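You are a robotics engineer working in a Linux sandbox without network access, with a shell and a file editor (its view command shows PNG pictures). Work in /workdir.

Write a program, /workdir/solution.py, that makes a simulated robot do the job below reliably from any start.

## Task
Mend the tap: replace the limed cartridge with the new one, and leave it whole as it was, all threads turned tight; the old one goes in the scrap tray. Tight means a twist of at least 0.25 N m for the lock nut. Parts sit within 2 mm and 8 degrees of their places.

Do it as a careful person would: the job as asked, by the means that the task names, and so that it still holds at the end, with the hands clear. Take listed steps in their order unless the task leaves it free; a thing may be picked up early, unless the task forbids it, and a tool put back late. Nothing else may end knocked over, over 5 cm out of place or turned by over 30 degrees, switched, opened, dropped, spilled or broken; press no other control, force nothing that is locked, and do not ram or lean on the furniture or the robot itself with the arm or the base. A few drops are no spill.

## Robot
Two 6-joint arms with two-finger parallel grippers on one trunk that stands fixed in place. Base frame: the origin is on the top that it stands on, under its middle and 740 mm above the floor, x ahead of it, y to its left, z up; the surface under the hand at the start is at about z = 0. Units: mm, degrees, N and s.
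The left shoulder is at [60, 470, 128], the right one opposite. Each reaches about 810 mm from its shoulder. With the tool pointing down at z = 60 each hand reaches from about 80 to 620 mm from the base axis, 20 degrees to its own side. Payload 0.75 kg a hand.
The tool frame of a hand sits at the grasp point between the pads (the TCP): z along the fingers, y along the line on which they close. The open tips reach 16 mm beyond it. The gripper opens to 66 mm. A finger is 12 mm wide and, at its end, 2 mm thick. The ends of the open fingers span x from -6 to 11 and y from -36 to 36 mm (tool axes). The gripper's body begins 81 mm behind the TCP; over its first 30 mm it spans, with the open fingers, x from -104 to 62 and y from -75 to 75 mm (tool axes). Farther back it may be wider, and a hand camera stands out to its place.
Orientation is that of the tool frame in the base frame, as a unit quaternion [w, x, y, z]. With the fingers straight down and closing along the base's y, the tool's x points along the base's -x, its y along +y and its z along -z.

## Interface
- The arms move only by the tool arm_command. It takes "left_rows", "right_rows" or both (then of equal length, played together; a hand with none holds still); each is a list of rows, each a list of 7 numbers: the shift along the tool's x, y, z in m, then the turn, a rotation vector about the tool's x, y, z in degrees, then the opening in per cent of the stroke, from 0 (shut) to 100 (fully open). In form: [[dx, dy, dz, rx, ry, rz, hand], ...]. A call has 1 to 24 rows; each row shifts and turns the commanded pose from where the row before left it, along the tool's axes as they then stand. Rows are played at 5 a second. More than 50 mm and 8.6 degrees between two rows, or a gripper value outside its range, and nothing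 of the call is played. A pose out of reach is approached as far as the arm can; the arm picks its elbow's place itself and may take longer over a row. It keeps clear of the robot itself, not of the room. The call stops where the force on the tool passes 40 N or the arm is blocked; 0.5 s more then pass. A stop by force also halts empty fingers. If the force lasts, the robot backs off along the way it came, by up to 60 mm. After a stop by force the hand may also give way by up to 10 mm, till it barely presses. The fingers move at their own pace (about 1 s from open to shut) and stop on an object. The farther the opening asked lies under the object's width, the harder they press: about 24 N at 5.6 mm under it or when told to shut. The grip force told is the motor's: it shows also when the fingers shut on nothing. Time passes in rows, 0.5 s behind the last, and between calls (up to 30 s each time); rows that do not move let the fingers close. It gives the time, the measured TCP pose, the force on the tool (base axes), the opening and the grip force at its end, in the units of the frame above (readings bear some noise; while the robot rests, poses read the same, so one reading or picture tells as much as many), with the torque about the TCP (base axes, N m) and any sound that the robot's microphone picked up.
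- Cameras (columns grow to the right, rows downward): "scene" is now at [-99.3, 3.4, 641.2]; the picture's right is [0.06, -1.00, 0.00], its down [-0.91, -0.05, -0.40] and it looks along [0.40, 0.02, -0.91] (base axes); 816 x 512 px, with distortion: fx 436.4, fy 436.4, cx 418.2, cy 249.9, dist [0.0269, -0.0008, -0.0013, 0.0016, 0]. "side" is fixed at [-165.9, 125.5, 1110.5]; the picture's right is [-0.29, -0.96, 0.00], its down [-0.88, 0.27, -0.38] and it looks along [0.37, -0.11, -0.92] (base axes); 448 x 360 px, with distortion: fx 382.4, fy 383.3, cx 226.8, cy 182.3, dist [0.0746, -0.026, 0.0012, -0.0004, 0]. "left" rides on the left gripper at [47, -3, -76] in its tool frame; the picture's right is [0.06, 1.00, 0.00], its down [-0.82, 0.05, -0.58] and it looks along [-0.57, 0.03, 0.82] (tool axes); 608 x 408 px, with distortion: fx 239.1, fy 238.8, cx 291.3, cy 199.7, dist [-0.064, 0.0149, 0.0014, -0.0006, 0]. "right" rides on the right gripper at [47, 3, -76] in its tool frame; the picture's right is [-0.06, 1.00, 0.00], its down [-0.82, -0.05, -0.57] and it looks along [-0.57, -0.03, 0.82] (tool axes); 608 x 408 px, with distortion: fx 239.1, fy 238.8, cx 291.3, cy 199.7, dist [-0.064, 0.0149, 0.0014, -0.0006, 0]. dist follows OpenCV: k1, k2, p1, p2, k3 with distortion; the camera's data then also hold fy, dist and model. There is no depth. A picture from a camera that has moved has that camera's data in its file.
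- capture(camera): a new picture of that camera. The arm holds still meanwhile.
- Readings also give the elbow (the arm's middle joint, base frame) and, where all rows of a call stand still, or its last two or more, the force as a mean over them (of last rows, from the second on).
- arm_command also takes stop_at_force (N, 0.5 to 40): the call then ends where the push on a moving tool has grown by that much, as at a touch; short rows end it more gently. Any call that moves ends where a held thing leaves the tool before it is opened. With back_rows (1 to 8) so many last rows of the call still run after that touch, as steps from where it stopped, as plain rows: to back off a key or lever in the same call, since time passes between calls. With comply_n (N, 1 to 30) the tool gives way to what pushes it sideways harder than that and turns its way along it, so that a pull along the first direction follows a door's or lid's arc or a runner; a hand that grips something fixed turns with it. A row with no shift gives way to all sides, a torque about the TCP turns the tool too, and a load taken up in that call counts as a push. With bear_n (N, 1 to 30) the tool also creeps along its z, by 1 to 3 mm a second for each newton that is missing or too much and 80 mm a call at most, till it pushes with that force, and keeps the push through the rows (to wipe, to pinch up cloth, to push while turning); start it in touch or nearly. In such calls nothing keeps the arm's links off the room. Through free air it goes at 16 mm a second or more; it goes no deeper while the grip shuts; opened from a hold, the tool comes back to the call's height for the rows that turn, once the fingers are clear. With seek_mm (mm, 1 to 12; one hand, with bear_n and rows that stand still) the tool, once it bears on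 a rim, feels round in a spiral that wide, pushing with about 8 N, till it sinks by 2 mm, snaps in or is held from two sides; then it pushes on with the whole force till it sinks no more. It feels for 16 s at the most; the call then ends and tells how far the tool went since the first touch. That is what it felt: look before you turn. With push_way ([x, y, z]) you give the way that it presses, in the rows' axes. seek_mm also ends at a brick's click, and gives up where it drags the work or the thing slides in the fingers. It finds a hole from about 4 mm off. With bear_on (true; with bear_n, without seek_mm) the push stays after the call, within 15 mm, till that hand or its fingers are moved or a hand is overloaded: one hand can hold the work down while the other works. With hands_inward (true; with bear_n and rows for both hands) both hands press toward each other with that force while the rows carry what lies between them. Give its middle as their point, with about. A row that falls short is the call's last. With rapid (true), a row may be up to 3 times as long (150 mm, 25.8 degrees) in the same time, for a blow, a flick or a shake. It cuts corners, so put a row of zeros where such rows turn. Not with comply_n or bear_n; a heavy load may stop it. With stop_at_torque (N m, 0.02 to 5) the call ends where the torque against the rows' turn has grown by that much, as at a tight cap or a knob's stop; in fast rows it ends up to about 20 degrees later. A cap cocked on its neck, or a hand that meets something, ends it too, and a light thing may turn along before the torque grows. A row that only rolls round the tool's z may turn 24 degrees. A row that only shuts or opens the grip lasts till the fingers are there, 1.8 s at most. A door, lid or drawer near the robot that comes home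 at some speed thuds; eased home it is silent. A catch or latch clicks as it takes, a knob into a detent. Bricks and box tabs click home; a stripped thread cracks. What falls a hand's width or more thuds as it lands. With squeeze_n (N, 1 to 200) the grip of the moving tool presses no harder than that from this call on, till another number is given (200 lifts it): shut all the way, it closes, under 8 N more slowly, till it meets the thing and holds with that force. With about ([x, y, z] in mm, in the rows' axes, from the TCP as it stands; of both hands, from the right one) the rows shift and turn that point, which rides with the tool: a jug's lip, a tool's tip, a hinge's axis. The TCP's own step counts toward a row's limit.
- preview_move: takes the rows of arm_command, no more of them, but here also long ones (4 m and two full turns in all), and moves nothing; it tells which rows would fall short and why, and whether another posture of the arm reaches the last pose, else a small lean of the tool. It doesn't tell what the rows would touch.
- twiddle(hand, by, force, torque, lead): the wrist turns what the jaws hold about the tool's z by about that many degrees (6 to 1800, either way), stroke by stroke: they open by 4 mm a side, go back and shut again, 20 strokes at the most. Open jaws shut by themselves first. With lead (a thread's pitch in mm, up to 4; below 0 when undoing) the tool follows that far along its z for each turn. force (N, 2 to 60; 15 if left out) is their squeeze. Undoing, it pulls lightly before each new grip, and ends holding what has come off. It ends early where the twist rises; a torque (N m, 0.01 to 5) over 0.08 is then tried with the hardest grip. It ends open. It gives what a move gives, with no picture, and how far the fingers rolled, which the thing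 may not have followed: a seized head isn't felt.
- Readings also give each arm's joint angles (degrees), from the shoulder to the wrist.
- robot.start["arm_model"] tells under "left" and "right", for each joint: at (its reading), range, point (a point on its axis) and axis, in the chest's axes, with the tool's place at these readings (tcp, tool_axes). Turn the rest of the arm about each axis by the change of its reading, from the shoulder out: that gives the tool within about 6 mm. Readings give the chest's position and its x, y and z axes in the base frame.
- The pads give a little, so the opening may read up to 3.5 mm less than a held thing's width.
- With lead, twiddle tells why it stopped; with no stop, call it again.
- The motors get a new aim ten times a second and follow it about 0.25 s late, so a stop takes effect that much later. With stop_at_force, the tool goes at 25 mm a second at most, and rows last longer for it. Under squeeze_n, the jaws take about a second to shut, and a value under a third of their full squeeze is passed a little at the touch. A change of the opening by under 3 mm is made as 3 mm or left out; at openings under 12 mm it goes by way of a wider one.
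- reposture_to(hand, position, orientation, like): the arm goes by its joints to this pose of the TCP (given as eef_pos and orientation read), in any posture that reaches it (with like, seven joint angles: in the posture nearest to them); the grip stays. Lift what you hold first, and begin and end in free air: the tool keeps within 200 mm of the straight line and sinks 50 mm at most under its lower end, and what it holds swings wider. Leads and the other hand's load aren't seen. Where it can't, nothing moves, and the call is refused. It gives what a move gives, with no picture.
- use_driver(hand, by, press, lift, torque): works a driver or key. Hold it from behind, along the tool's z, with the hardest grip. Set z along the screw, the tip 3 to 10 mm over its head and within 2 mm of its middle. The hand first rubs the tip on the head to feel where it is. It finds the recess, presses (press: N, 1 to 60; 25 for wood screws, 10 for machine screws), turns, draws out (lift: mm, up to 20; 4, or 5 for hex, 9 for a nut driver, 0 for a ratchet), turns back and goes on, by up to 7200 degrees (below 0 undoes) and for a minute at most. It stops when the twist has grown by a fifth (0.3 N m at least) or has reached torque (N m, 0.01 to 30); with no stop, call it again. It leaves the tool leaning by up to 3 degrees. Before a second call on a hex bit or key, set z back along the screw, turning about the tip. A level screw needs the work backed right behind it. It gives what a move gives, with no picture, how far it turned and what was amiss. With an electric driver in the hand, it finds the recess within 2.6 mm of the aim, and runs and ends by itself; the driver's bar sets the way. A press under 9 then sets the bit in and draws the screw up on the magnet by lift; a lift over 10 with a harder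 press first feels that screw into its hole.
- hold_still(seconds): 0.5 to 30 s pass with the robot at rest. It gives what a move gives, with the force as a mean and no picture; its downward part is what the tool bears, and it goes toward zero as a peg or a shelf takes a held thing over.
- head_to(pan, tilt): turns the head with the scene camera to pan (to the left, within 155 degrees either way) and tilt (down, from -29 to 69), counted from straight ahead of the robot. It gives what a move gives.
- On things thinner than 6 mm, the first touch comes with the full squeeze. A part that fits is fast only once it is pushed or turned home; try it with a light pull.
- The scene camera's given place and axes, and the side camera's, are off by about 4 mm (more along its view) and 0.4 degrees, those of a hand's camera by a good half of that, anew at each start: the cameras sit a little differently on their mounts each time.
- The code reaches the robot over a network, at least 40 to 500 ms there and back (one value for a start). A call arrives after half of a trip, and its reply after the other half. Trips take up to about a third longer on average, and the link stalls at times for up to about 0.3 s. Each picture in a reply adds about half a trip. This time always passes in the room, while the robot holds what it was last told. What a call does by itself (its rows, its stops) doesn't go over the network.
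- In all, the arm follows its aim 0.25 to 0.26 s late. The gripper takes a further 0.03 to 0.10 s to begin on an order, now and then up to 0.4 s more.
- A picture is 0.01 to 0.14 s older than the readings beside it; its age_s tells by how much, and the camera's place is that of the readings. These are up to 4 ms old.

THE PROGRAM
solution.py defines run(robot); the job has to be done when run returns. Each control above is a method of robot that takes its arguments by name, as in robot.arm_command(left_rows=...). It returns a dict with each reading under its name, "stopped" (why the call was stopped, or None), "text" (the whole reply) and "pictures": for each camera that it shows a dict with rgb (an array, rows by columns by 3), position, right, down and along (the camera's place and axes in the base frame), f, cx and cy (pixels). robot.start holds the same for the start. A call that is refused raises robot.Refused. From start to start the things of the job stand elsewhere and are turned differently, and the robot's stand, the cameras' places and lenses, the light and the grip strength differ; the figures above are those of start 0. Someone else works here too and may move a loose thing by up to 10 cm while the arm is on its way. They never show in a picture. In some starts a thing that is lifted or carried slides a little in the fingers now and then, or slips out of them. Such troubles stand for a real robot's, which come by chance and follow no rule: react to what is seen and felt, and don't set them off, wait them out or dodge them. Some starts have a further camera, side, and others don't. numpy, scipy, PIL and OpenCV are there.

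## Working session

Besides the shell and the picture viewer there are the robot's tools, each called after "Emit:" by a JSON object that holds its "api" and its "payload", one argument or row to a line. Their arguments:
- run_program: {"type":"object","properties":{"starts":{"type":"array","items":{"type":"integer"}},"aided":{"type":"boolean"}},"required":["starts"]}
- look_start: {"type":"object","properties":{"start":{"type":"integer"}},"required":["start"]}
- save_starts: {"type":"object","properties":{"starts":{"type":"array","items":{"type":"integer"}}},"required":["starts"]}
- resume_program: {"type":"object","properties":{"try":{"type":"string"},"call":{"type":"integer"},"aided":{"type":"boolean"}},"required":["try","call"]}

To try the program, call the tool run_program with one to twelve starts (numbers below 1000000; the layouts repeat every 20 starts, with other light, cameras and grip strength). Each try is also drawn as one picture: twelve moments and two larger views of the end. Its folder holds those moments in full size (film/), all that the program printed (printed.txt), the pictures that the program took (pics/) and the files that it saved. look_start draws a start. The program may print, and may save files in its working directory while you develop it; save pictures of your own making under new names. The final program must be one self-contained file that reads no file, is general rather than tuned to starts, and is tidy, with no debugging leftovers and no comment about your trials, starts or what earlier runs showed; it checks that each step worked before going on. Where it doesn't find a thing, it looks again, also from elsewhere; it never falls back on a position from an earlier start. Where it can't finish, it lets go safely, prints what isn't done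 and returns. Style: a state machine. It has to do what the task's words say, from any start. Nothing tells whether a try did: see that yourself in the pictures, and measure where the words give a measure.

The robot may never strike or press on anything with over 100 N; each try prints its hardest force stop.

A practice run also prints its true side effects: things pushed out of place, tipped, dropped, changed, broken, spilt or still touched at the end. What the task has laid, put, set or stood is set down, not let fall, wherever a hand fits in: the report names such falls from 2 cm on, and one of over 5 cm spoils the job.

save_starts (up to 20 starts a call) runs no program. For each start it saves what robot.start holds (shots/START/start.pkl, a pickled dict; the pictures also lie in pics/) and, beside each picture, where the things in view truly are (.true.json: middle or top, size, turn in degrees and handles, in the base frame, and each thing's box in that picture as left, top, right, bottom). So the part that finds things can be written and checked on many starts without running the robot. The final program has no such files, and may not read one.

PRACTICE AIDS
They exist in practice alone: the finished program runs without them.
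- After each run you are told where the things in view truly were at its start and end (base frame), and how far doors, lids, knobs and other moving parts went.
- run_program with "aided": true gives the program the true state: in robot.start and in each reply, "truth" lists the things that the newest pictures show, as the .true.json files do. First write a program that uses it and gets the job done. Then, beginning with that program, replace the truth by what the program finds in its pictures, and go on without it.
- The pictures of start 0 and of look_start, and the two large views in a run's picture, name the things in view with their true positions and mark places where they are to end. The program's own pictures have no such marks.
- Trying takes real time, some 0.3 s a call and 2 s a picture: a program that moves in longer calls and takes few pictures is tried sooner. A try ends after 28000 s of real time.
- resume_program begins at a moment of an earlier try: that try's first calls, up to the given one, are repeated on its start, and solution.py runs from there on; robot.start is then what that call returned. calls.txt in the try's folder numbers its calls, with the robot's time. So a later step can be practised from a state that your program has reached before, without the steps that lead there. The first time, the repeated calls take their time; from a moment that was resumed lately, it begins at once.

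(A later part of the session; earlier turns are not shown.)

```bash
cd /workdir && sed -n 1,330p src/f_job.py
```

```text
# ---------------------------------------------------------------- the job

SURVEY_VIEWS = ((0, 200, 0, 0), (-45, 188, 50, -15), (-90, 188, 0, 0), (-135, 188, 50, -15),
                (-180, 212, -20, 5), (-180, 185, 0, 0))     # yaw, height, step back and lean of the hand
SEARCH_ROUND = ((0, 0), (85, 0), (-85, 0), (0, 120), (0, -120), (110, 110), (-110, 110), (-110, -110), (110, -110))
TURNS = (0, 30, -30, 60, -60, 90, -90, 135, -135, 180)
WRIST_SWING = 150.0     # the wrist rolls from this far on one side to as far on the other
THREAD_START = 82.0     # height of the nut's foot where its thread begins to take
THREAD_LENGTH = 700.0   # the nut turns by more than this before it is tight
TIGHT = 0.42            # N m beyond the wrist's friction
TIGHT_AT_LEAST = 0.32   # accepted where the fingers slip on the nut before that
RETRIES = 6


def calibrate(hand, sightings, tap):
    """Fit the hand's joint offsets and camera mount to (view, plate's edges, lever's dots).

    Returns the worst view's error in pixels, the offsets, the mount and the tap's pose.
    """
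    def softened(pixels):
        return pixels / (1 + np.abs(pixels) / 0.6) ** 0.5

    def fitted(x):
        return x[:6], CAMERA_MOUNT[hand.side] @ nudge(x[6:12]), tap @ turned([*x[12:14], 0], x[14])

    def cameras(x):
        offsets, mount, pose = fitted(x)
        return [inv(pose) @ hand.arm.pose(view.q + offsets) @ mount for view, _, _ in sightings]

    def errors(x):
        dots = x[15:].reshape(2, 3)
        terms = [x[:6] / 2, 2 * hand.mount_errors(x[6:12]), x[12:14] / 6, x[14:15] / 0.7, (dots - usual).ravel() / 4]
        for camera, (view, edges, pixels) in zip(cameras(x), sightings):
            terms.append(softened(edge_errors(view, camera, edges)))
            if pixels is not None:
                terms.append(softened(3 * (view.project(dots, camera) - pixels).ravel()))
        return np.concatenate(terms)

    usual = np.array([[0, 5, 142.2], [0, -5, 142.2]])
    change = inv(CAMERA_MOUNT[hand.side]) @ hand.mount
    x = least_squares(errors, np.r_[np.zeros(6), change[:3, 3], rotvec(change[:3, :3]), np.zeros(3), usual.ravel()]).x
    worst = max(np.abs(edge_errors(view, camera, edges)).mean() for camera, (view, edges, _) in zip(cameras(x), sightings))
    return worst, *fitted(x)


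class Job:
    """The state machine. Each state is a method that does one step, checks it and returns the next state."""

    def __init__(self, robot):
        self.robot = robot
        self.hands = [Hand(robot, "left"), Hand(robot, "right")]
        self.worker, self.helper = self.hands
        self.hand = self.worker
        self.parts = tap_parts()
        self.lever, self.dome, self.nut, self.ring, self.old, self.new = self.parts
        covers = self.parts[:4]
        self.plan = ([(part, "table") for part in covers] + [(self.old, "tray"), (self.new, "tap")]
                     + [(part, "tap") for part in reversed(covers)])
        self.table = self.axis = None
        self.scene = View(robot.start["pictures"]["scene"])
        self.threaded = True
        self.wound = 0.0      # how far the nut has been screwed on
        self.failures = 0

    @property
    def part(self):
        return self.plan[0][0]

    def run(self):
        state = self.look_round
        while state is not None:
            try:
                state = state()
            except (Trouble, self.robot.Refused) as trouble:
                self.failures += 1
                print(f"Setback: {trouble}.")
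                if state == self.give_up:
                    return
                if isinstance(trouble, Slip):
                    state = self.after_slip
                else:
                    state = self.recover if self.failures <= RETRIES else self.give_up

    # ------------------------------------------------------------ finding the bearings

    def look_round(self):
        """Find the tap, the leaflet, the tray and the new cartridge with the head's camera."""
        for pan, tilt in ((0, 60), (25, 55), (-25, 55), (0, 45), (0, 68), (None, None)):
            view = self.scene
            tap = find_tap(view)
            leaflet = None if tap is None else find_leaflet(view, tap)
            tray = find_tray(view, [250, 0], 400)
            if leaflet is not None and tray is not None:
                self.table = Table(tap, leaflet, tray, self.parts[:5], [hand.arm.shoulder for hand in self.hands])
                place = find_blue_cartridge(view, tap[:3, 3], 380, lambda spots: self.table.gap(spots + 8 * UP) > 3)
                if place is not None:
                    self.new.pose, self.table.parts = frame(place), self.parts
                    self.worker, self.helper = sorted(self.hands, key=lambda h: norm(h.arm.shoulder - tap[:3, 3]))
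                    self.hand = self.worker
                    return self.survey
            if pan is not None:
                for hand in self.hands:
                    self.stand_aside(hand)
                self.robot.head_to(pan=pan, tilt=tilt)
                self.scene = View(self.robot.capture(camera="scene")["pictures"]["scene"])
        raise Trouble("the tap, the tray or the new cartridge is not to be seen")

    def stand_aside(self, hand):
        side = np.sign(hand.arm.shoulder[1])
        goal = pointing_down(at_height(frame(hand.arm.shoulder), 290)[:3, 3] + [250, 0, 0], -45 * side)
        if norm(hand.position - goal[:3, 3]) > 80:
            hand.travel(goal)

    def survey(self):
        """Look at the tap from several sides, to learn where the working hand truly is."""
        hand, table = self.worker, self.table
        self.stand_aside(self.helper)
        for each in self.hands:
            each.find_mount()
        tap, sightings, hand.offsets = table.tap, [], np.zeros(6)
        for yaw, z, back, lean in SURVEY_VIEWS:
            goal = tap @ pointing_down(z * UP - back * unit(yaw), yaw, lean)
            if hand.joints_leaning(goal) is None:
                continue
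            hand.travel(goal)
            view = hand.look()
            tracked = track_plate(view, inv(tap) @ view.pose, 24 if len(sightings) > 1 else 44)
            if tracked is not None:
                edges, camera = tracked
                sightings.append((view, edges, find_dots(view, camera, 142 * UP, self.lever.dots[0], 10)))
                error, hand.offsets, hand.mount, tap = calibrate(hand, sightings, table.tap)
        if len(sightings) < 4:
            raise Trouble("the hand's camera does not find the tap")
        if error > 1.0 and len(sightings) > 4:
            fits = [calibrate(hand, some, table.tap) for some in itertools.combinations(sightings, len(sightings) - 1)]
            error, hand.offsets, hand.mount, tap = min(fits, key=lambda fit: fit[0])
        if error > 1.2 + 0.4 * self.failures:
            raise Trouble("the views of the tap do not agree")
        correction = tap @ inv(table.tap)
        table.tap, table.leaflet, table.tray = tap, correction @ table.leaflet, correction @ table.tray
        self.new.pose = correction @ self.new.pose
        self.axis, hand.doubt = tap, 2.5
        return self.choose

    def seated(self, part):
        return self.axis @ frame(part.seat * UP)

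    def sight_on_tap(self, part, foot):
        """Look from just above at a part whose foot should be at that height on the tap."""
        hand = self.worker
        goal = self.table.tap @ pointing_down(max(foot + part.height + 24, 150) * UP, 180)
        hand.rise(goal[2, 3])
        hand.move(goal, goal, step=15)
        view = hand.look()
        return sight_dots(view, view.pose, part, self.axis @ frame(foot * UP), 4, 2.5)

    def find_axis(self, cartridge):
        """The dots of the cartridge in the tap show the axis, and the hand's true height. Returns whether it is home."""
        pose = self.sight_on_tap(cartridge, cartridge.seat)
        known = cartridge.place == "tap"
        if pose is None or abs(pose[2, 3] - cartridge.seat) > (7 if known else 3):
            return False
        if known:
            self.worker.correct_height(0.8 * (cartridge.seat - pose[2, 3]))
        self.axis = turned(pose[:3, 3] * [1, 1, 0], yaw_of(self.table.tap))
        return abs(wrap(yaw_of(pose) - yaw_of(self.axis))) < 7

    # ------------------------------------------------------------ choosing what comes next

    def choose(self):
        """The next state follows from where the part in turn is and where it has to go."""
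        if not self.plan:
            return self.finish
        part, goal = self.plan[0]
        if part.place == goal:
            print(f"The {part.name} is {'in' if goal == 'tray' else 'on'} the {goal}.")
            self.plan.pop(0)
            self.failures = 0
            return self.choose
        if part.place == "hand":
            return {"table": self.park, "tray": self.scrap, "tap": self.fit}[goal]
        if part.place == "table":
            return self.fetch
        return self.unscrew if part is self.nut and self.threaded else self.pull

    def recover(self):
        """Get the hand into free air."""
        if self.axis is None:
            return self.look_round
        hand = self.hand
        if hand.load is None:
            hand.grip(max(hand.opening, hand.width + 14))
        hand.rise()
        return self.choose

    def after_slip(self):
        """A cartridge may still hang by its stem; else the part has come down below the hand."""
        hand = self.hand
        part, hand.load = hand.load, None
        hand.grip(0)
        if part.cap and abs(hand.width - 2 * STEM_HALF) < 4:
            part.place, part.held[2, 3] = "hand", part.height + 4
            hand.load, hand.clasp = part, hand.width
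            return self.recover
        part.place, part.pose = "table", at_height(levelled(hand.pose @ part.held), 0)
        place = part.pose[:3, 3]
        hand.grip(max(hand.width + 14, part.width + 6))
        hand.rise(max(hand.position[2] + 10, TRAVEL + 15))
        if norm(place - self.axis[:3, 3]) < 25:
            return self.search_tap
        if part is self.old and box_distance(apply(inv(self.table.tray), place), TRAY_HALF) < -30:
            part.place = "tray"
            return self.check_tray
        return self.choose

    def search_tap(self):
        """A round part falls back round the stem. The lever or a cartridge may be down, caught higher up, or off."""
        hand, part = self.hand, self.part
        poses = [self.axis @ frame((THREAD_START + 4 if part is self.nut else part.seat) * UP)]
        if part.dots:
            hand.grip(STROKE)
            hand.travel(self.table.tap @ pointing_down((TRAVEL + 15) * UP, 180))
            view = hand.look()
            poses = [sight_dots(view, view.pose, part, poses[0], 4, 3),
                     sight(view, view.pose, part, self.axis @ frame((part.catch - 4) * UP), 25 if part.cap else 5, 4)]
        for pose in poses:
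            if pose is not None and norm((pose - self.axis)[:2, 3]) < 7 and turn_between(pose, self.axis) < 35:
                part.place, part.pose = "loose on the tap", pose
                break
        return self.choose

    def finish(self):
        for hand in self.hands:
            self.stand_aside(hand)
        print("The tap is mended.")

    def give_up(self):
        """Stand what is held on the table, clear the hands away and tell what is left."""
        left = ", ".join(f"{part.name} to the {goal}" for part, goal in self.plan)
        print(f"Not done: {left}.")
        hand = self.hand
        try:
            if hand.load is not None and hand.width >= 3:
                self.set_down(self.table.free_spot(hand.load, [(hand, inv(hand.load.held))]))
        finally:
            hand.load = None
            hand.grip(STROKE)
        for hand in self.hands:
            self.stand_aside(hand)

    # ------------------------------------------------------------ taking parts

    def close_on(self, part, pose):
        """Shut the fingers on the part at that pose, and check that they have it."""
        hand = self.hand
        hand.grip(0)
        if abs(hand.width - part.width) > 3:
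            raise Trouble(f"the fingers missed the {part.name}")
        part.held = inv(hand.pose) @ pose
        part.held[1, 3], hand.clasp = 0.0, hand.width

    def reach_round(self, part, goal):
        """Bring the open fingers round a part on the tap."""
        hand = self.hand
        hand.grip(part.width + 18)
        if norm((hand.position - goal[:3, 3])[:2]) > 30:
            hand.travel(goal)
        if hand.position[2] > goal[2, 3] + 20:
            hand.move(at_height(goal, max(goal[2, 3] + 35, 150)), step=15)
            clear = hand.feel(shifted(goal, 6 * UP))
        else:
            clear = not hand.move(goal)
        if not (clear and hand.lower(goal[:3, 3])):
            raise Trouble(f"the fingers ran into the {part.name}")

    def pull(self):
        """Lift a loose part off the tap."""
        hand, part = self.hand, self.part
        if part is self.ring and self.old.place == "tap":
            self.find_axis(self.old)
        pose = self.seated(part) if part.pose is None else part.pose
        self.reach_round(part, pose @ part.grasp())
        self.close_on(part, pose)
        hand.load = part
        clear = shifted(hand.pose, (part.catch - pose[2, 3] + 8) * UP)
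        if not hand.feel(clear, force=16, step=5):
            hand.load = None
            self.threaded |= part is self.nut
            raise Trouble(f"the {part.name} does not come off")
        if part is self.ring and self.came_along(self.old, hand.pose @ part.held @ inv(pose)):
            hand.bear(3, 36)
            hand.load, part.grip = None, part.grip + 1.5
            raise Trouble("the cartridge came up with the ring")
        part.place, part.pose = "hand", None
        hand.rise()
        return self.choose

    def came_along(self, cartridge, lift):
        """Whether the cartridge's dots are seen where they would be if it had been lifted too."""
        view = self.hand.look()
        guess = lift @ self.seated(cartridge)
        pose = sight_dots(view, view.pose, cartridge, guess, 4, 4)
        return pose is not None and norm((pose - guess)[:3, 3]) < 6 and turn_between(pose, guess) < 20

    def wrist_at(self, angle, z):
        """The pose on the tap's axis at that height, with the wrist's roll at that angle."""
        hand = self.hand
        goal = self.axis @ pointing_down(z * UP, -90)
        sense = np.sign(hand.arm.axes[5, 2])
        return goal @ frame(axes=rot([0, 0, -sense * (angle - hand.joints_for(goal)[5])]))

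    def regrip_nut(self, angle, foot):
        """Open, roll the wrist to that angle and take the nut again."""
        hand, nut = self.hand, self.nut
        goal = self.wrist_at(angle, foot + nut.grip)
        if hand.position[2] < goal[2, 3] + 20:
            hand.grip(nut.width + 18)
            hand.roll(-np.sign(hand.arm.axes[5, 2]) * (angle - hand.q[5]), 23)
        self.reach_round(nut, goal)
        self.close_on(nut, self.axis @ frame(foot * UP))

    def unscrew(self):
        """Turn the lock nut off its thread in strokes of the wrist."""
        hand, nut = self.hand, self.nut
        self.find_axis(self.new if self.new.place == "tap" else self.old)
        for stroke in range(5):
            self.regrip_nut(WRIST_SWING * -np.sign(hand.arm.axes[5, 2]), min(nut.seat + stroke, THREAD_START))
            if stroke == 0:
```

```bash
cd /workdir && sed -n 331,640p src/f_job.py; cat tail_dev.py; cat x_sab.py
```

```text
                hand.roll(-40, 4)
            hand.roll(-2 * WRIST_SWING + 40 * (stroke == 0), 16)
        hand.grip(nut.width + 18)
        nut.pose, self.threaded = self.axis @ frame(THREAD_START * UP), False
        return self.pull

    def hover(self, place, yaw):
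        """Bring the hand's camera over or beside a place. Returns the picture, or None if there is no way to."""
        hand = self.hand
        ways = itertools.product((-26, 0, 40, 90), TURNS)
        for back, turn in sorted(ways, key=lambda way: 2 * way[0] + abs(way[1])):
            q = hand.joints_leaning(pointing_down([*place[:2], TRAVEL], yaw + turn) @ frame([back, 0, 0]))
            if q is None or abs(q[5]) > ROLL_LIMIT:
                continue
            goal = hand.arm.pose(q + hand.offsets)
            _, down, ahead = apply(inv(goal @ hand.mount), place)
            if abs(down) < 0.66 * ahead and self.table.room_for_hand(goal, STROKE) > 12:
                hand.travel(goal)
                return hand.look()
        return None

    def glimpse(self, view, part):
        """The likeliest place of a part anywhere in the picture, or None."""
        def possible(spots):
            return self.table.gap(spots + 8 * UP, part) > 3

        below = at_height(self.hand.pose, 0)[:3, 3]
        if part is self.new:
            return find_blue_cartridge(view, below, 170, possible)
        if part.dots:
            pose = sight(view, view.pose, part, frame(below), 150, 1.0)
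            return pose[:3, 3] if pose is not None and possible(pose[:3, 3]) else None
        shifts = box_of_shifts((110, 140, 0), 1.6)
        scores = outline_scores(view, view.pose, part, frame(below), shifts) * possible(below + shifts)
        for k in np.argsort(-scores)[:30]:
            if scores[k] > 0.2 and looks_like(view, view.pose, part, frame(below + shifts[k])):
                return below + shifts[k]
        return None

    def locate(self, part):
        """Find a part on the table: where it was last seen, else round about, and from several sides."""
        hand, yaw = self.hand, yaw_of(part.pose) + 180
        places = [(part.pose[:3, 3] * [1, 1, 0] + [x, y, 0], yaw) for x, y in SEARCH_ROUND]
        hints = []
        while places:
            place, yaw = places.pop(0)
            view = self.hover(place, yaw)
            if view is None:
                continue
            reach = 14 + 2 * hand.doubt + 20 * bool(part.cap)
            pose = sight(view, view.pose, part, turned(place, yaw_of(self.table.tap)), reach, hand.doubt)
            if pose is not None and (part.dots or looks_like(view, view.pose, part, pose)):
                part.pose = pose
                return
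            hint = self.glimpse(view, part)
            if hint is not None:
                looks = sum(norm(hint - other) < 25 for other in hints)
                hints.append(hint)
                if looks < 3:
                    places.insert(0, (hint, yaw_of(hand.pose) + (75 if looks else 0)))
        raise Trouble(f"the {part.name} is not to be found")

    def best_grasp(self, part, opening):
        """The usual grasp on a part, or one that is turned or leans as far as it takes to have room and reach."""
        options = []
        for turn, lean in itertools.product(range(-170, 181, 10), (0, 12, -12, 24, -24)):
            grasp = part.grasp(turn, lean)
            room = self.table.room_for_hand(part.pose @ grasp, opening, part)
            regrasp = lean != 0 or (bool(part.dots) and abs(turn) > 20)
            options.append((abs(turn) / 10 + 0.8 * abs(lean) + 10 * regrasp + 6 * max(0, 9 - room), grasp))
        for _, grasp in sorted(options, key=lambda option: option[0]):
            if self.hand.reaches(part.pose @ grasp):
                return grasp
        raise Trouble(f"the {part.name} is out of reach")

    def look_again(self, part, reach):
        """From close above, see that a part is still where it was, and better its pose."""
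        view = self.hand.look()
        pose = sight(view, view.pose, part, part.pose, reach, 2 + self.hand.doubt)
        if pose is None or abs(wrap(yaw_of(pose) - yaw_of(part.pose))) > 25:
            raise Trouble(f"the {part.name} is no longer where it was")
        part.pose = pose

    def fetch(self):
        """Find a part on the table and pick it up."""
        hand, part = self.hand, self.part
        hand.grip(STROKE)
        self.locate(part)
        opening = min(STROKE, part.width + 18)
        grasp = self.best_grasp(part, opening)

        def over(lift):
            return part.pose @ frame(lift * UP) @ grasp

        def come_down(lift):
            if not hand.feel(over(lift), step=min(lift, 15)):
                raise Trouble(f"something is in the way to the {part.name}")

        high = max(part.height + TIPS + 22 - part.grip, 45)
        hand.travel(over(high))
        come_down(high)
        self.look_again(part, 8 + hand.doubt)
        hand.grip(opening)
        come_down(part.height + TIPS + 4 - part.grip)
        self.look_again(part, 3 + hand.doubt / 2)
        come_down(7)
        goal = over(0)[:3, 3]
        hand.lower(goal - 12 * UP * (part.height < TIPS))
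        if hand.position[2] > goal[2] + 2 + hand.doubt:
            raise Trouble(f"the fingers ran into the {part.name}")
        self.close_on(part, part.pose)
        hand.load, part.place = part, "hand"
        self.step_clear(part)
        hand.rise()
        return self.choose

    def step_clear(self, part):
        """Draw a part that was just taken from beside or under its neighbour."""
        def room(shift):
            return self.table.gap(apply(part.pose, circle(part.radius, 20.0, 24)) + shift).min()

        if room(0) < 6:
            shift = max((9 * unit(angle) for angle in range(0, 360, 20)), key=room)
            self.hand.move(shifted(self.hand.pose, shift + 3 * UP), step=3)

    # ------------------------------------------------------------ putting parts away

    def measure_held(self, part):
        """See how the part sits in the fingers. Returns whether it was made out."""
        hand = self.hand
        view = hand.look()
        lean = math.degrees(math.atan2(-part.held[0, 2], -part.held[2, 2]))
        guess = frame(part.held[:3, 3], rot([0, lean, 0]) @ np.diag([1.0, -1, -1]))
        if part.dots:
            pose = (sight_cartridge if part is self.new else sight_dots)(view, hand.mount, part, guess, 10, 6)
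        else:
            pose = sight_round(view, hand.mount, part, guess, 5, 4, tilts=(0, -6, 6, -12, 12))
        if pose is None or abs(apply(pose, part.grip * UP)[1]) > 4 or (part.dots and turn_between(pose, part.held) > 35):
            return False
        part.held = pose
        return True

    def set_down(self, spot, place="table"):
        """Stand the held part on a spot, and let go."""
        hand = self.hand
        part = hand.load
        goal = spot @ inv(part.held)
        if not hand.reaches(goal):
            goal = spot @ inv(frame(part.held[:3, 3], np.diag([1.0, -1, -1])))
        hand.travel(goal)
        if hand.feel(shifted(goal, (7 + hand.doubt) * UP), step=12):
            hand.lower(spot[:3, 3] - (12 + 1.5 * hand.doubt) * UP, part.held[:3, 3])
        if self.foot() > spot[2, 3] + 4 + 1.5 * hand.doubt:
            self.table.litter.append(spot[:3, 3])
            raise Trouble(f"something lies where the {part.name} was to stand")
        part.pose, part.place, hand.load = at_height(levelled(hand.pose @ part.held), spot[2, 3]), place, None
        if not part.dots:
            part.pose = turned(part.pose[:3, 3], yaw_of(spot))
        hand.grip(part.width + 18)
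        hand.rise()

    def park(self):
        """Stand the held part on a free spot of the table, turned as it is in the tap."""
        hand, part = self.hand, self.part
        self.measure_held(part)
        self.set_down(self.table.free_spot(part, [(hand, inv(part.held)), (hand, part.grasp())]))
        return self.choose

    def landing(self):
        """Where in the tray the hand can stand the cartridge that it holds, or None."""
        hand, part, tray = self.hand, self.old, self.table.tray
        nearer = unit(heading(hand.arm.shoulder - tray[:3, 3]))
        for shift, turn in itertools.product((0, 18), TURNS):
            spot = turned(tray[:3, 3] + shift * nearer + TRAY_FLOOR * UP, yaw_of(self.table.tap) + turn)
            goal = spot @ inv(part.held)
            if hand.reaches(shifted(goal, -15 * nearer)) and self.table.room_for_hand(goal, STROKE, "tray") > 20:
                return spot
        return None

    def scrap(self):
        """Stand the limed cartridge in the tray, or leave it where the other hand can take it."""
        hand, part, table = self.hand, self.old, self.table
        self.measure_held(part)
        for _ in range(4):
            spot = self.landing()
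            if spot is None:
                other = self.helper if hand is self.worker else self.worker
                self.set_down(table.free_spot(part, [(hand, inv(part.held)), (other, part.grasp())], TURNS))
                self.change_hands(other)
                return self.choose
            hand.travel(spot @ inv(part.held))
            tray = find_tray(hand.look(), spot[:3, 3], 130)
            if tray is None:
                self.look_for_tray()
                continue
            moved = norm((tray[:3, 3] - table.tray[:3, 3])[:2])
            if moved < 12 + 1.5 * hand.doubt:
                self.set_down(spot, "tray")
                return self.check_tray
            table.tray = tray
        raise Trouble("the tray is not to be found")

    def check_tray(self):
        """See that the tray is still round the place where the limed cartridge was stood."""
        place = self.old.pose[:3, 3]
        tray = find_tray(self.hand.look(), place, 130)
        if tray is not None and box_distance(apply(inv(tray), place), TRAY_HALF) > -20:
            self.table.tray, self.old.place = tray, "table"
            raise Trouble("the limed cartridge is not in the tray")
        self.change_hands(self.worker)
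        return self.choose

    def look_for_tray(self):
        self.stand_aside(self.hand)
        tray = find_tray(View(self.robot.capture(camera="scene")["pictures"]["scene"]), [250, 0], 400)
        if tray is not None:
            self.table.tray = tray

    def change_hands(self, hand):
        if hand is not self.hand:
            self.stand_aside(self.hand)
            self.hand = hand

    # ------------------------------------------------------------ putting parts on

    def foot(self):
        """How high the held part's foot is."""
        return (self.hand.pose @ self.part.held)[2, 3]

    def fit(self):
        """Lower the held part on to the tap, feeling for the way where it catches."""
        hand, part = self.hand, self.part
        hand.travel(self.seated(part) @ part.grasp())
        if not self.measure_held(part) or tilt_of(part.held) > 9 or abs(wrap(heading(part.held[:3, 0]))) > 28:
            self.park()
            raise Trouble(f"the {part.name} has to be taken anew")
        rest = THREAD_START if part is self.nut else part.seat
        point, axis = part.held[:3, 3], self.axis[:3, 3]
        hand.travel(self.seated(part) @ inv(part.held))
        for over in (25, 9):
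            if self.foot() > part.catch + over + 2:
                hand.feel(self.axis @ frame((part.catch + over) * UP) @ inv(part.held), step=5)
        hand.lower(axis + (part.catch + 2) * UP, point)
        for attempt in range(7):
            twist = 12 if part is self.nut else min(1.5 * attempt, 3 if part is self.lever else 8)
            hand.grope(axis, point, 2 + 0.5 * attempt, twist)
            if self.foot() < part.catch - 2.5:
                hand.lower(axis + (rest - 2) * UP, point)
            if self.foot() < rest + (4.5 if part is self.nut else 2.5):
                break
        else:
            hand.rise()
            if self.failures:
                self.park()
            raise Trouble(f"the {part.name} does not go on")
        if part.dots:
            hand.bear(10 if part is self.lever else 5, 6)
        hand.load, part.pose, part.place = None, self.axis @ frame(max(rest, self.foot()) * UP), "loose on the tap"
        hand.grip(part.width + 16)
        if part is self.nut:
            self.wound = 0.0
            return self.tighten
        return self.inspect

    def inspect(self):
        """The dots show whether the cartridge or the lever is down in its place and turned as it should be."""
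        part = self.part
        if part is self.new and not self.find_axis(part):
            raise Trouble("the new cartridge is not in its place")
        if part is self.lever:
            pose = self.sight_on_tap(part, part.seat)
            if pose is None or pose[2, 3] > part.seat + 3 or abs(wrap(yaw_of(pose) - yaw_of(self.axis))) > 7:
                raise Trouble("the lever is not in its place")
        part.place, part.pose = "tap", None
        return self.choose

    def twist(self, by):
        """Roll the wrist a little, and read the twist that then stands."""
        self.hand.send([[0, 0, 0, 0, 0, by]] + [[0] * 6] * 3)
        return self.hand.moment[2]

    def tighten(self):
        """Screw the lock nut down in strokes of the wrist, till the twist shows that it is tight."""
        hand, nut = self.hand, self.nut
        start = WRIST_SWING * np.sign(hand.arm.axes[5, 2])
        self.threaded, idle = True, []
        for stroke in range(8):
            self.regrip_nut(start, max(THREAD_START - self.wound / 270, nut.seat))
            stopped = hand.roll(2 * WRIST_SWING - 36, 12, bear_n=2, stop_at_torque=0.25)
            self.wound += abs(hand.q[5] - start)
            if not stopped:
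                idle.append(self.twist(3))
                continue
            friction, twists = np.clip(np.median(idle or [0.1]), 0.0, 0.25), [0.0]
            while len(twists) < 13 and twists[-1] < TIGHT:
                twists.append(self.twist(3) - friction)
            if twists[-1] < TIGHT and np.median(twists[-5:]) < TIGHT_AT_LEAST:
                continue
            self.twist(-2)
            hand.grip(nut.width + 18)
            if self.wound < THREAD_LENGTH:
                break
            nut.place, nut.pose = "tap", None
            return self.choose
        raise Trouble("the lock nut does not screw home")


def run(robot):
    Job(robot).run()


# ================================================================ development harness
import pickle, time, traceback, os
np.set_printoptions(suppress=True, linewidth=220, precision=2)
_out = None
def log(*a):
    global _out
    if _out is None: _out = open('out.txt', 'w')
    print(*a, file=_out, flush=True)
USUAL = ('stopped','text','time','truth','pictures','chest position','chest axes','head pan, tilt','arm_model')
class Spy:
    def __init__(s, r, n=0): s.r = r; s.n = n; s.start = r.start; s.Refused = r.Refused; s.truth = {}; s.last = r.start
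    def __getattr__(s, k):
        f = getattr(s.r, k)
        def g(**a):
            s.n += 1; r = f(**a); s.last = r
            for t in r.get('truth') or []: s.truth[t['name']] = t
            return r
        return g
JOB = None
def rel(p):
    return p if JOB is None or JOB.axis is None else p - JOB.axis[:3, 3]
def pp(T, absolute=False):
    if T is None: return None
    return f"{(T[:3,3] if absolute else rel(T[:3,3])).round(1)}{np.degrees(T[:2,2]).round(1)} y{yaw_of(T):.1f}".replace('  ',' ').replace('  ',' ').replace('[ ','[').replace(' ]',']')
_send = Hand.send
def send(h, rows, **o):
    try:
        return _send(h, rows, **o)
    finally:
        ex = {k: v for k, v in h.reply.items() if k not in USUAL and not k.startswith(('left_', 'right_')) and 'joints allow' not in k}
        oo = ' '.join(f"{k.replace('stop_at_','s')}={v:g}" for k, v in o.items() if np.isscalar(v))
        log(f" [{h.robot.n}] {h.side[0]}{len(rows)} {oo} {pp(h.pose)} F={h.force.round(0).astype(int)} Mz={h.moment[2]} w={h.width}", (h.reply['stopped'] or '').replace('stopped in ','STOP ')[:60], str(ex or '')[:200])
Hand.send = send
_look = Hand.look
def look(h):
    v = _look(h); r = h.robot.last; pic = r['pictures'][h.side]; n = h.robot.n
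    pickle.dump(dict(pic=pic, pose=v.pose, tool=h.pose, mount=h.mount, q=h.q, width=h.width, truth=r.get('truth'), axis=JOB.axis, side=h.side), open(f'snap_{n:03d}.pkl', 'wb'))
    cv2.imwrite(f'snap_{n:03d}.png', pic['rgb'][:, :, ::-1]); v.n = n
    log(f"  [{n}] LOOK", *[f"{t['name']}={rel(np.array(t.get('centre', t.get('top')))).round(1)}/{t.get('yaw')}" for t in r.get('truth') or [] if JOB.plan and t['name'].replace('tap ', '') == JOB.part.name.replace('new ', '')])
    return v
Hand.look = look
def spy_on(name, tell):
    f = globals()[name]
    def g(*a, **k):
        r = f(*a, **k); log('     ', name, tell(f, a, k, r))
        if name.startswith('sight_') and hasattr(a[0], 'n'):
            with open('sights.pkl', 'ab') as o: pickle.dump((name, a[0].n, a[1], a[2].name, a[3:], k, r), o)
        return r
    globals()[name] = g
spy_on('sight_dots', lambda f, a, k, r: f"{a[2].name}: {pp(r, a[1] is not a[0].pose)}")
spy_on('sight_round', lambda f, a, k, r: f"{a[2].name}: {pp(r, a[1] is not a[0].pose)} {getattr(sight_round, 'info', '')}")
spy_on('sight_cartridge', lambda f, a, k, r: f"{a[2].name}: {pp(r, a[1] is not a[0].pose)} {getattr(sight_cartridge, 'info', '')}")
spy_on('find_tray', lambda f, a, k, r: pp(r))
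spy_on('find_blue_cartridge', lambda f, a, k, r: f"{None if r is None else rel(r)} {getattr(find_blue_cartridge, 'score', '')}")
spy_on("calibrate", lambda f, a, k, r: f"{len(a[1])} {r[0]:.2f} {pp(r[3], True)} off={r[1]}")
def checkpoint(job):
    spy = job.robot
    job.robot = None; job.__dict__.pop('look_round', None)
    for h in job.hands: h.robot = None
    scene, job.scene = job.scene, None
    pickle.dump((spy.n, job), open(f'ck_{spy.n:03d}.pkl', 'wb'))
    job.robot, job.scene = spy, scene
    for h in job.hands: h.robot = spy
def traced(name):
    f = getattr(Job, name)
    def g(job, *a):
        log(f"== {name} {job.part.name if job.plan else ''} (call {job.robot.n}, t={job.hand.reply['time']:.0f})")
        if name in CHECKPOINTS and job.plan: job.resume_at = name; checkpoint(job)
        try:
            return f(job, *a)
        except Exception as e:
            log('!! TROUBLE', type(e).__name__, e)
            if not isinstance(e, Trouble): log(traceback.format_exc())
            raise
    setattr(Job, name, g)
CHECKPOINTS = ('recover', 'pull', 'unscrew', 'fetch', 'scrap', 'fit', 'tighten', 'right_up')
for name in CHECKPOINTS + ('park', 'after_slip', 'search_tap', 'check_tray', 'inspect', 'look_round', 'survey', 'finish', 'give_up'):
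    if hasattr(Job, name): traced(name)
Job.g = lambda s: None
class Loader(pickle.Unpickler):
    def find_class(s, m, n):
        return globals()[n] if n in ('Job', 'Hand', 'Part', 'Table', 'Kinematics', 'View') else super().find_class(m, n)
def run(robot):
    global JOB
    import sys, types
    if __name__ not in sys.modules or not hasattr(sys.modules[__name__], 'Job'):
        m = types.ModuleType(__name__); m.__dict__.update(globals()); sys.modules[__name__] = m
    if RESUME:
        n, JOB = Loader(open(RESUME, 'rb')).load(); JOB.robot = Spy(robot, n)
        for h in JOB.hands: h.robot = JOB.robot
        for a, b in zip(JOB.parts, tap_parts()):
            for k, v in vars(b).items():
                if k not in ('place', 'pose', 'held') and (not hasattr(a, k) or k in ('shape','cap','grip','catch','seat','width','dots')): setattr(a, k, v)
        JOB.look_round = getattr(JOB, JOB.resume_at)
        EXTRA(JOB)
    else:
        JOB = Job(Spy(robot))
    JOB.run()
def EXTRA(job): pass
# saboteur: lets parts go now and then at a low height, to practise the recovery
import random
SAB = dict(rng=None, armed=None, count={})
_close = Job.close_on
def close_on(job, part, pose):
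    _close(job, part, pose)
    if SAB['rng'] is None: SAB['rng'] = random.Random(int(job.axis[0, 3] * 1000) + SEED)
    rng = SAB['rng']; SAB['armed'] = None
    caller = traceback.extract_stack()[-2].name
    if caller == 'regrip_nut': return
    key = (part.name, job.plan[0][1])
    if SAB['count'].get(key, 0) == 0 and rng.random() < CHANCE:
        when = rng.choice(['up', 'down'])
        if part is job.lever and job.plan[0][1] == 'tap': when = 'up'
        if part is job.old and when == 'down' and not LYING: when = 'up'
        SAB['armed'] = (part, when, job.hand.position[2], rng.uniform(15, 24) if when == 'up' else rng.uniform(18, 30)); SAB['count'][key] = 1
Job.close_on = close_on
_move = Hand.move
def move(h, *goals, **o):
    a = SAB['armed']
    if a and h.load is a[0]:
        part, when, z0, d = a; g = goals[-1]; stop = None
        if when == 'up' and g[2, 3] > z0 + d - 3 and part.name == 'lever' and z0 > 100: stop = z0 + 13
        elif when == 'up' and g[2, 3] > z0 + d - 3: stop = z0 + d
        if when == 'down' and g[2, 3] < h.position[2] - 5:
            floor = part.catch if norm((g - JOB.axis)[:2, 3]) < 20 else 0
            if (g @ part.held)[2, 3] < floor + d: stop = g[2, 3] + floor + d - (g @ part.held)[2, 3]
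        if stop is not None:
            SAB['armed'] = None
            _move(h, at_height(g, stop), step=8)
            log('!! SABOTAGE', part.name, when, round(d))
            w = 100 * min(66, h.width + 4) / 66
            h.robot.arm_command(**{f'{h.side}_rows': [[0] * 6 + [w], [0] * 7]})
            h.read(h.robot.last)
            if h.width > 0.85 * h.clasp: log('!! caught again', h.width)
            else: raise Slip('sabotage')
    return _move(h, *goals, **o)
Hand.move = move
CHANCE, SEED, LYING = 0.45, 0, False
```

```bash
cd /workdir && for s in 4 25 27; do echo "#### $s"; grep -a -n -B14 'something lies' runs/048_start$s/out.txt | head -40 | sed 's/  */ /g;s/{.*//' | cut -c1-170; done
```

```text
#### 4
66- [55] l2 [0.3 -2.8 108.4][0.6 -1.1] y-179.7 F=[ 4 -7 1] Mz=0.05 w=65.9 
67- [56] l2 [-0.4 -2. 106.4][0.5 -1.] y-179.7 F=[ 3 -6 0] Mz=0.06 w=65.9 
68- [57] l1 opening=0 [1. -0.4 104.3][0.5 -0.9] y-179.5 F=[ 1 -1 2] Mz=-0.08 w=53.1 
69- [58] l3 [-0.2 1.1 121.2][0.2 -0.5] y-179.4 F=[ 0 0 -4] Mz=0.05 w=53.1 
70-!! SABOTAGE dome cover up 23
71-!! caught again 53.3
72- [60] l4 sforce=16 [-0.7 0.1 143.8][0.2 -0.9] y-179.6 F=[-7 10 -3] Mz=-0.06 w=53.3 
73- [61] l5 [0.3 0.2 184.6][0.7 -1.2] y-179.5 F=[-6 9 -5] Mz=-0.05 w=53.3 
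74-== park dome cover (call 61, t=99)
75- [63] LOOK dome cover=[ -2.3 -3.1 157. ]/-90.0
76- sight_round dome cover: None (0.21, 0.38, True)
77- [64] l11 [-1.6 229.8 181.8][0.4 -1.5] y-179.5 F=[ 4 -4 2] Mz=0.04 w=53.1 
78- [65] l13 sforce=12 [-0.4 227.4 46.9][1. -1.1] y-179.5 F=[ 0 -1 3] Mz=-0.01 w=53.1 STOP row 13 (left hand): the force on the tool changed by as 
79- [66] l1 sforce=15 [0.7 226.3 46.9][1.4 -1.4] y-179.6 F=[-1 0 17] Mz=0.1 w=53.1 
80:!! TROUBLE Trouble something lies where the dome cover was to stand
81-== recover dome cover (call 66, t=112)
82- [67] l14 [-0.4 227.9 178.3][1.2 -1.3] y-179.2 F=[ 0 -1 -3] Mz=0.03 w=53.1 
83-== park dome cover (call 67, t=116)
84- [69] LOOK dome cover=[ -2.3 223.9 153. ]/-90.0
85- sight_round dome cover: None (0.21, 0.39, True)
86- [70] l5 [107.5 260.9 184.4][0.3 -0.9] y-179.5 F=[-7 2 -4] Mz=0.07 w=52.9 
87- [71] l13 sforce=12 [110.8 263.7 47.][1.2 -1.3] y180.0 F=[ 1 -1 2] Mz=-0.01 w=52.9 STOP row 13 (left hand): the force on the tool changed by as 
88- [72] l1 sforce=15 [110.3 263.8 46.9][1.6 -1.2] y-179.8 F=[ 4 -1 12] Mz=-0.07 w=52.9 
89:!! TROUBLE Trouble something lies where the dome cover was to stand
90-== recover dome cover (call 72, t=128)
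91- [73] l14 [109.9 260.7 176.8][1.2 -0.7] y-179.7 F=[ 0 0 -4] Mz=-0.06 w=52.9 
92-== park dome cover (call 73, t=131)
93- [75] LOOK dome cover=[107.7 256.9 151. ]/-90.0
94- sight_round dome cover: None (0.23, 0.39, True)
95- [76] l13 [-231.9 168.9 180.][2. -0.7] y-179.9 F=[ 0 4 -3] Mz=-0.07 w=53.1 
96- [77] l12 sforce=12 [-233.9 169. 47.][0.7 -1.1] y179.7 F=[2 0 3] Mz=-0.04 w=53.1 STOP row 12 (left hand): the force on the tool changed by as 
97- [78] l1 sforce=15 [-233.4 168.9 46.9][0.6 -1.1] y179.9 F=[ 0 -2 3] Mz=0.0 w=53.1 STOP row 1 (left hand): the force on the tool changed by as 
98- [79] l1 sforce=19 [-233. 168.5 46.9][0.6 -1.1] y-180.0 F=[ 1 -2 4] Mz=-0.02 w=53.1 STOP row 1 (left hand): the force on the tool changed by as 
99:!! TROUBLE Trouble something lies where the dome cover was to stand
100-== recover dome cover (call 79, t=146)
101- [80] l14 [-233. 168. 183.4][0.9 -1.2] y179.7 F=[ 1 0 -4] Mz=-0.03 w=53.1 
102-== park dome cover (call 80, t=150)
103- [82] LOOK dome cover=[-236.3 163.9 157. ]/-91.0
104- sight_round dome cover: None (0.22, 0.37, True)
105- [83] l6 [-171.6 62.7 183.4][0.4 -0.4] y-179.9 F=[-3 6 -2] Mz=0.06 w=52.9 
#### 25
33- [30] l2 [-1.6 0.6 136.4][-0.2 0.3] y-179.3 F=[0 0 2] Mz=-0.08 w=61.0 
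34- [31] l1 opening=0 [-1.7 0.7 136.4][-0.1 0.4] y-179.3 F=[0 0 0] Mz=0.02 w=43.0 
35- [32] l2 [-2.1 1. 146.8][-0.2 0.4] y-179.3 F=[ 0 -2 -6] Mz=-0.01 w=43.0 
36-!! SABOTAGE lever up 18
37-!! caught again 43.2
38- [34] l3 sforce=16 [-2.4 0.9 160.][-0.4 0.7] y-179.4 F=[ 0 -2 -4] Mz=0.02 w=43.2 
39- [35] l3 [-2.1 2. 181.3][-0.3 1.] y-179.4 F=[ 0 0 -4] Mz=0.0 w=43.2 
40-== park lever (call 35, t=46)
41- [37] LOOK tap lever=[-29.8 1.3 166. ]/-90.0
42- sight_dots lever: None
43- [38] l6 [73. 132.4 181.7][-0.5 -0.1] y-179.1 F=[ 3 -4 0] Mz=0.07 w=43.2 
44- [39] l13 sforce=12 [72. 129.6 32.1][-0.2 -0.1] y-179.4 F=[ 1 -1 3] Mz=-0.03 w=43.2 
45- [40] l2 [72.5 129.4 31.][0.3 0.3] y179.8 F=[ 0 -1 6] Mz=-0.03 w=43.2 
46- [41] l2 [72.5 129.3 30.6][0.7 0.8] y179.2 F=[-4 1 14] Mz=0.05 w=43.2 
47:!! TROUBLE Trouble something lies where the lever was to stand
--
72- [63] l3 [-2.7 0.9 121.1][-0.3 0.7] y179.6 F=[ 0 -1 -4] Mz=0.03 w=53.0 
73-!! SABOTAGE dome cover up 16
74-!! caught again 53.3
75- [65] l5 sforce=16 [-2.6 1.7 145.8][-0. 0.2] y179.6 F=[ 0 0 -3] Mz=0.05 w=53.3 
76- [66] l5 [-2.8 2.1 181.9][0. 0.2] y179.6 F=[ 0 0 -4] Mz=-0.02 w=53.3 
77-== park dome cover (call 66, t=102)
78- [68] LOOK dome cover=[ 3.2 0.3 156. ]/-90.0
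79- sight_round dome cover: None (0.24, 0.27, True)
80- [69] l8 [50.3 -120.5 181.8][0.3 0.6] y179.4 F=[-4 8 -3] Mz=-0.08 w=53.3 
81- [70] l12 sforce=12 [50.4 -120.9 45.7][0.4 0.4] y179.6 F=[ 1 0 11] Mz=0.02 w=53.3 
82- [71] l2 [50.4 -121. 45.6][0.4 0.3] y179.7 F=[ 2 -1 12] Mz=0.02 w=53.3 
83- [72] l2 [50.4 -121. 45.5][0.3 0.3] y179.8 F=[ 2 -3 13] Mz=-0.07 w=53.3 
84- [73] l2 [50.3 -121.1 45.3][0.4 -0.] y179.8 F=[ 0 2 11] Mz=-0.1 w=53.3 
85- [74] l2 [50.3 -121.1 45.2][0.4 -0.] y179.8 F=[ 1 1 16] Mz=-0.05 w=53.3 
86:!! TROUBLE Trouble something lies where the dome cover was to stand
87-== recover dome cover (call 74, t=117)
88- [75] l15 [48.9 -121.3 179.4][0.3 -0.2] y179.6 F=[-1 1 -2] Mz=0.04 w=53.3 
89-== park dome cover (call 75, t=120)
90- [77] LOOK dome cover=[ 54.2 -122.7 154. ]/-90.0
91- sight_round dome cover: None (0.24, 0.33, True)
92- [78] l9 [-168.3 -48.4 181.3][1.1 0.] y179.4 F=[ 0 -5 1] Mz=-0.07 w=53.3 
93- [79] l12 sforce=12 [-165.8 -48.1 45.][0.3 0.2] y179.6 F=[0 0 8] Mz=-0.08 w=53.3 
94- [80] l2 [-166. -48.3 44.9][0.1 0.1] y180.0 F=[ 0 2 13] Mz=0.0 w=53.3 
95- [81] l2 [-166.2 -48.6 44.8][-0.1 -0.] y-179.8 F=[ 0 2 19] Mz=-0.07 w=53.3 
#### 27
56- [51] l2 [-0.8 -0.1 108.1][-0.3 -0.1] y-179.7 F=[ 0 -1 2] Mz=-0.01 w=65.8 
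57- [52] l1 opening=0 [-0.5 0.2 107.][-0.3 -0.2] y-179.6 F=[ 1 -2 2] Mz=0.01 w=53.0 
58- [53] l8 sforce=16 [-1.7 0.8 141.5][-0.8 0.2] y-179.5 F=[ 0 0 -4] Mz=-0.01 w=53.0 
59- [54] l5 [-1.8 1. 182.4][-0.9 0.3] y-179.4 F=[ 1 0 -3] Mz=-0.06 w=53.0 
60-== park dome cover (call 54, t=82)
61- [56] LOOK dome cover=[ -2.4 0.7 171. ]/-90.0
62- sight_round dome cover: [0.5 0.3 30.5][-0.3 -0.1] y-180.0 (0.49, 0.78, True)
63- [57] l10 [46. 253.4 183.2][0.1 -0.9] y-179.6 F=[ 5 -2 2] Mz=0.1 w=53.0 
64- [58] l17 [48.3 250.1 49.3][-0.5 -0.3] y-179.9 F=[1 0 2] Mz=-0.06 w=53.0 
65-!! SABOTAGE dome cover down 19
66-!! caught again 52.8
67- [60] l1 sforce=12 [48.2 250.7 48.6][-0.1 -0.1] y179.8 F=[-2 1 0] Mz=0.04 w=52.8 STOP row 1 (left hand): the force on the tool changed by as 
68- [61] l1 sforce=15 [49.7 250.3 48.5][0.3 -0.2] y-179.9 F=[ 0 -1 0] Mz=0.08 w=52.8 STOP row 1 (left hand): the force on the tool changed by as 
69- [62] l1 sforce=19 [49.4 250.5 48.4][0.2 -0.2] y-179.9 F=[0 0 2] Mz=0.06 w=52.8 STOP row 1 (left hand): the force on the tool changed by as 
70:!! TROUBLE Trouble something lies where the dome cover was to stand
71-== recover dome cover (call 62, t=96)
72- [63] l14 [50. 250.2 183.2][0.2 -0.2] y179.9 F=[ 0 0 -4] Mz=-0.04 w=52.8 
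73-== park dome cover (call 63, t=100)
74- [65] LOOK dome cover=[ 50.6 250.7 155. ]/-90.0
75- sight_round dome cover: None (0.25, 0.41, True)
76- [66] l12 [-178.9 59.8 177.6][0.4 0.7] y-179.6 F=[ 0 4 -2] Mz=-0.13 w=52.8 
77- [67] l12 sforce=12 [-178.2 58.5 48.4][0.2 -0.2] y-179.7 F=[1 0 2] Mz=-0.05 w=52.8 STOP row 12 (left hand): the force on the tool changed by as 
78- [68] l1 sforce=15 [-178.7 57.6 48.4][0.2 -0.4] y-179.7 F=[ 0 -1 3] Mz=-0.04 w=52.8 STOP row 1 (left hand): the force on the tool changed by as 
79- [69] l1 sforce=19 [-178.9 57.5 48.2][0.2 -0.6] y179.9 F=[ 1 1 16] Mz=0.06 w=52.8 
80- [70] l2 [-179.1 57.7 48.][-0.2 -0.5] y-179.9 F=[ 3 1 16] Mz=0.03 w=52.8 
81- [71] l2 [-179.1 57.9 48.][-0.2 -0.3] y-179.9 F=[ 3 2 18] Mz=-0.05 w=52.8 
82:!! TROUBLE Trouble something lies where the dome cover was to stand
83-== recover dome cover (call 71, t=116)
84- [72] l14 [-182.8 59.4 177.9][-0.7 0.2] y-180.0 F=[ 0 1 -3] Mz=-0.02 w=52.8 
85-== park dome cover (call 72, t=120)
86- [74] LOOK dome cover=[-183.4 58.7 150. ]/-90.0
87- sight_round dome cover: None (0.23, 0.39, True)
88- [75] l13 [118. 237.8 177.6][-1.4 -0.5] y-179.7 F=[-6 1 -2] Mz=0.07 w=52.8 
89- [76] l12 sforce=12 [119.9 238.8 48.7][-0.3 -0.1] y179.9 F=[0 1 2] Mz=-0.01 w=52.8 STOP row 12 (left hand): the force on the tool changed by as 
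90- [77] l1 sforce=15 [122.2 238.5 48.6][0.3 -0.3] y-179.7 F=[-1 -1 13] Mz=0.04 w=52.8 
91- [78] l2 [122.1 238.6 48.5][0.4 -0.4] y-179.7 F=[ 1 -2 15] Mz=0.02 w=52.8 
92- [79] l2 [122.2 238.6 48.6][0.6 -0.4] y-179.6 F=[-2 -2 17] Mz=0.02 w=52.8 
93:!! TROUBLE Trouble something lies where the dome cover was to stand
94-== recover dome cover (call 79, t=135)
95- [80] l14 [120. 242.3 177.9][0.6 -0.3] y-179.1 F=[ 0 0 -4] Mz=0.04 w=52.8 
```

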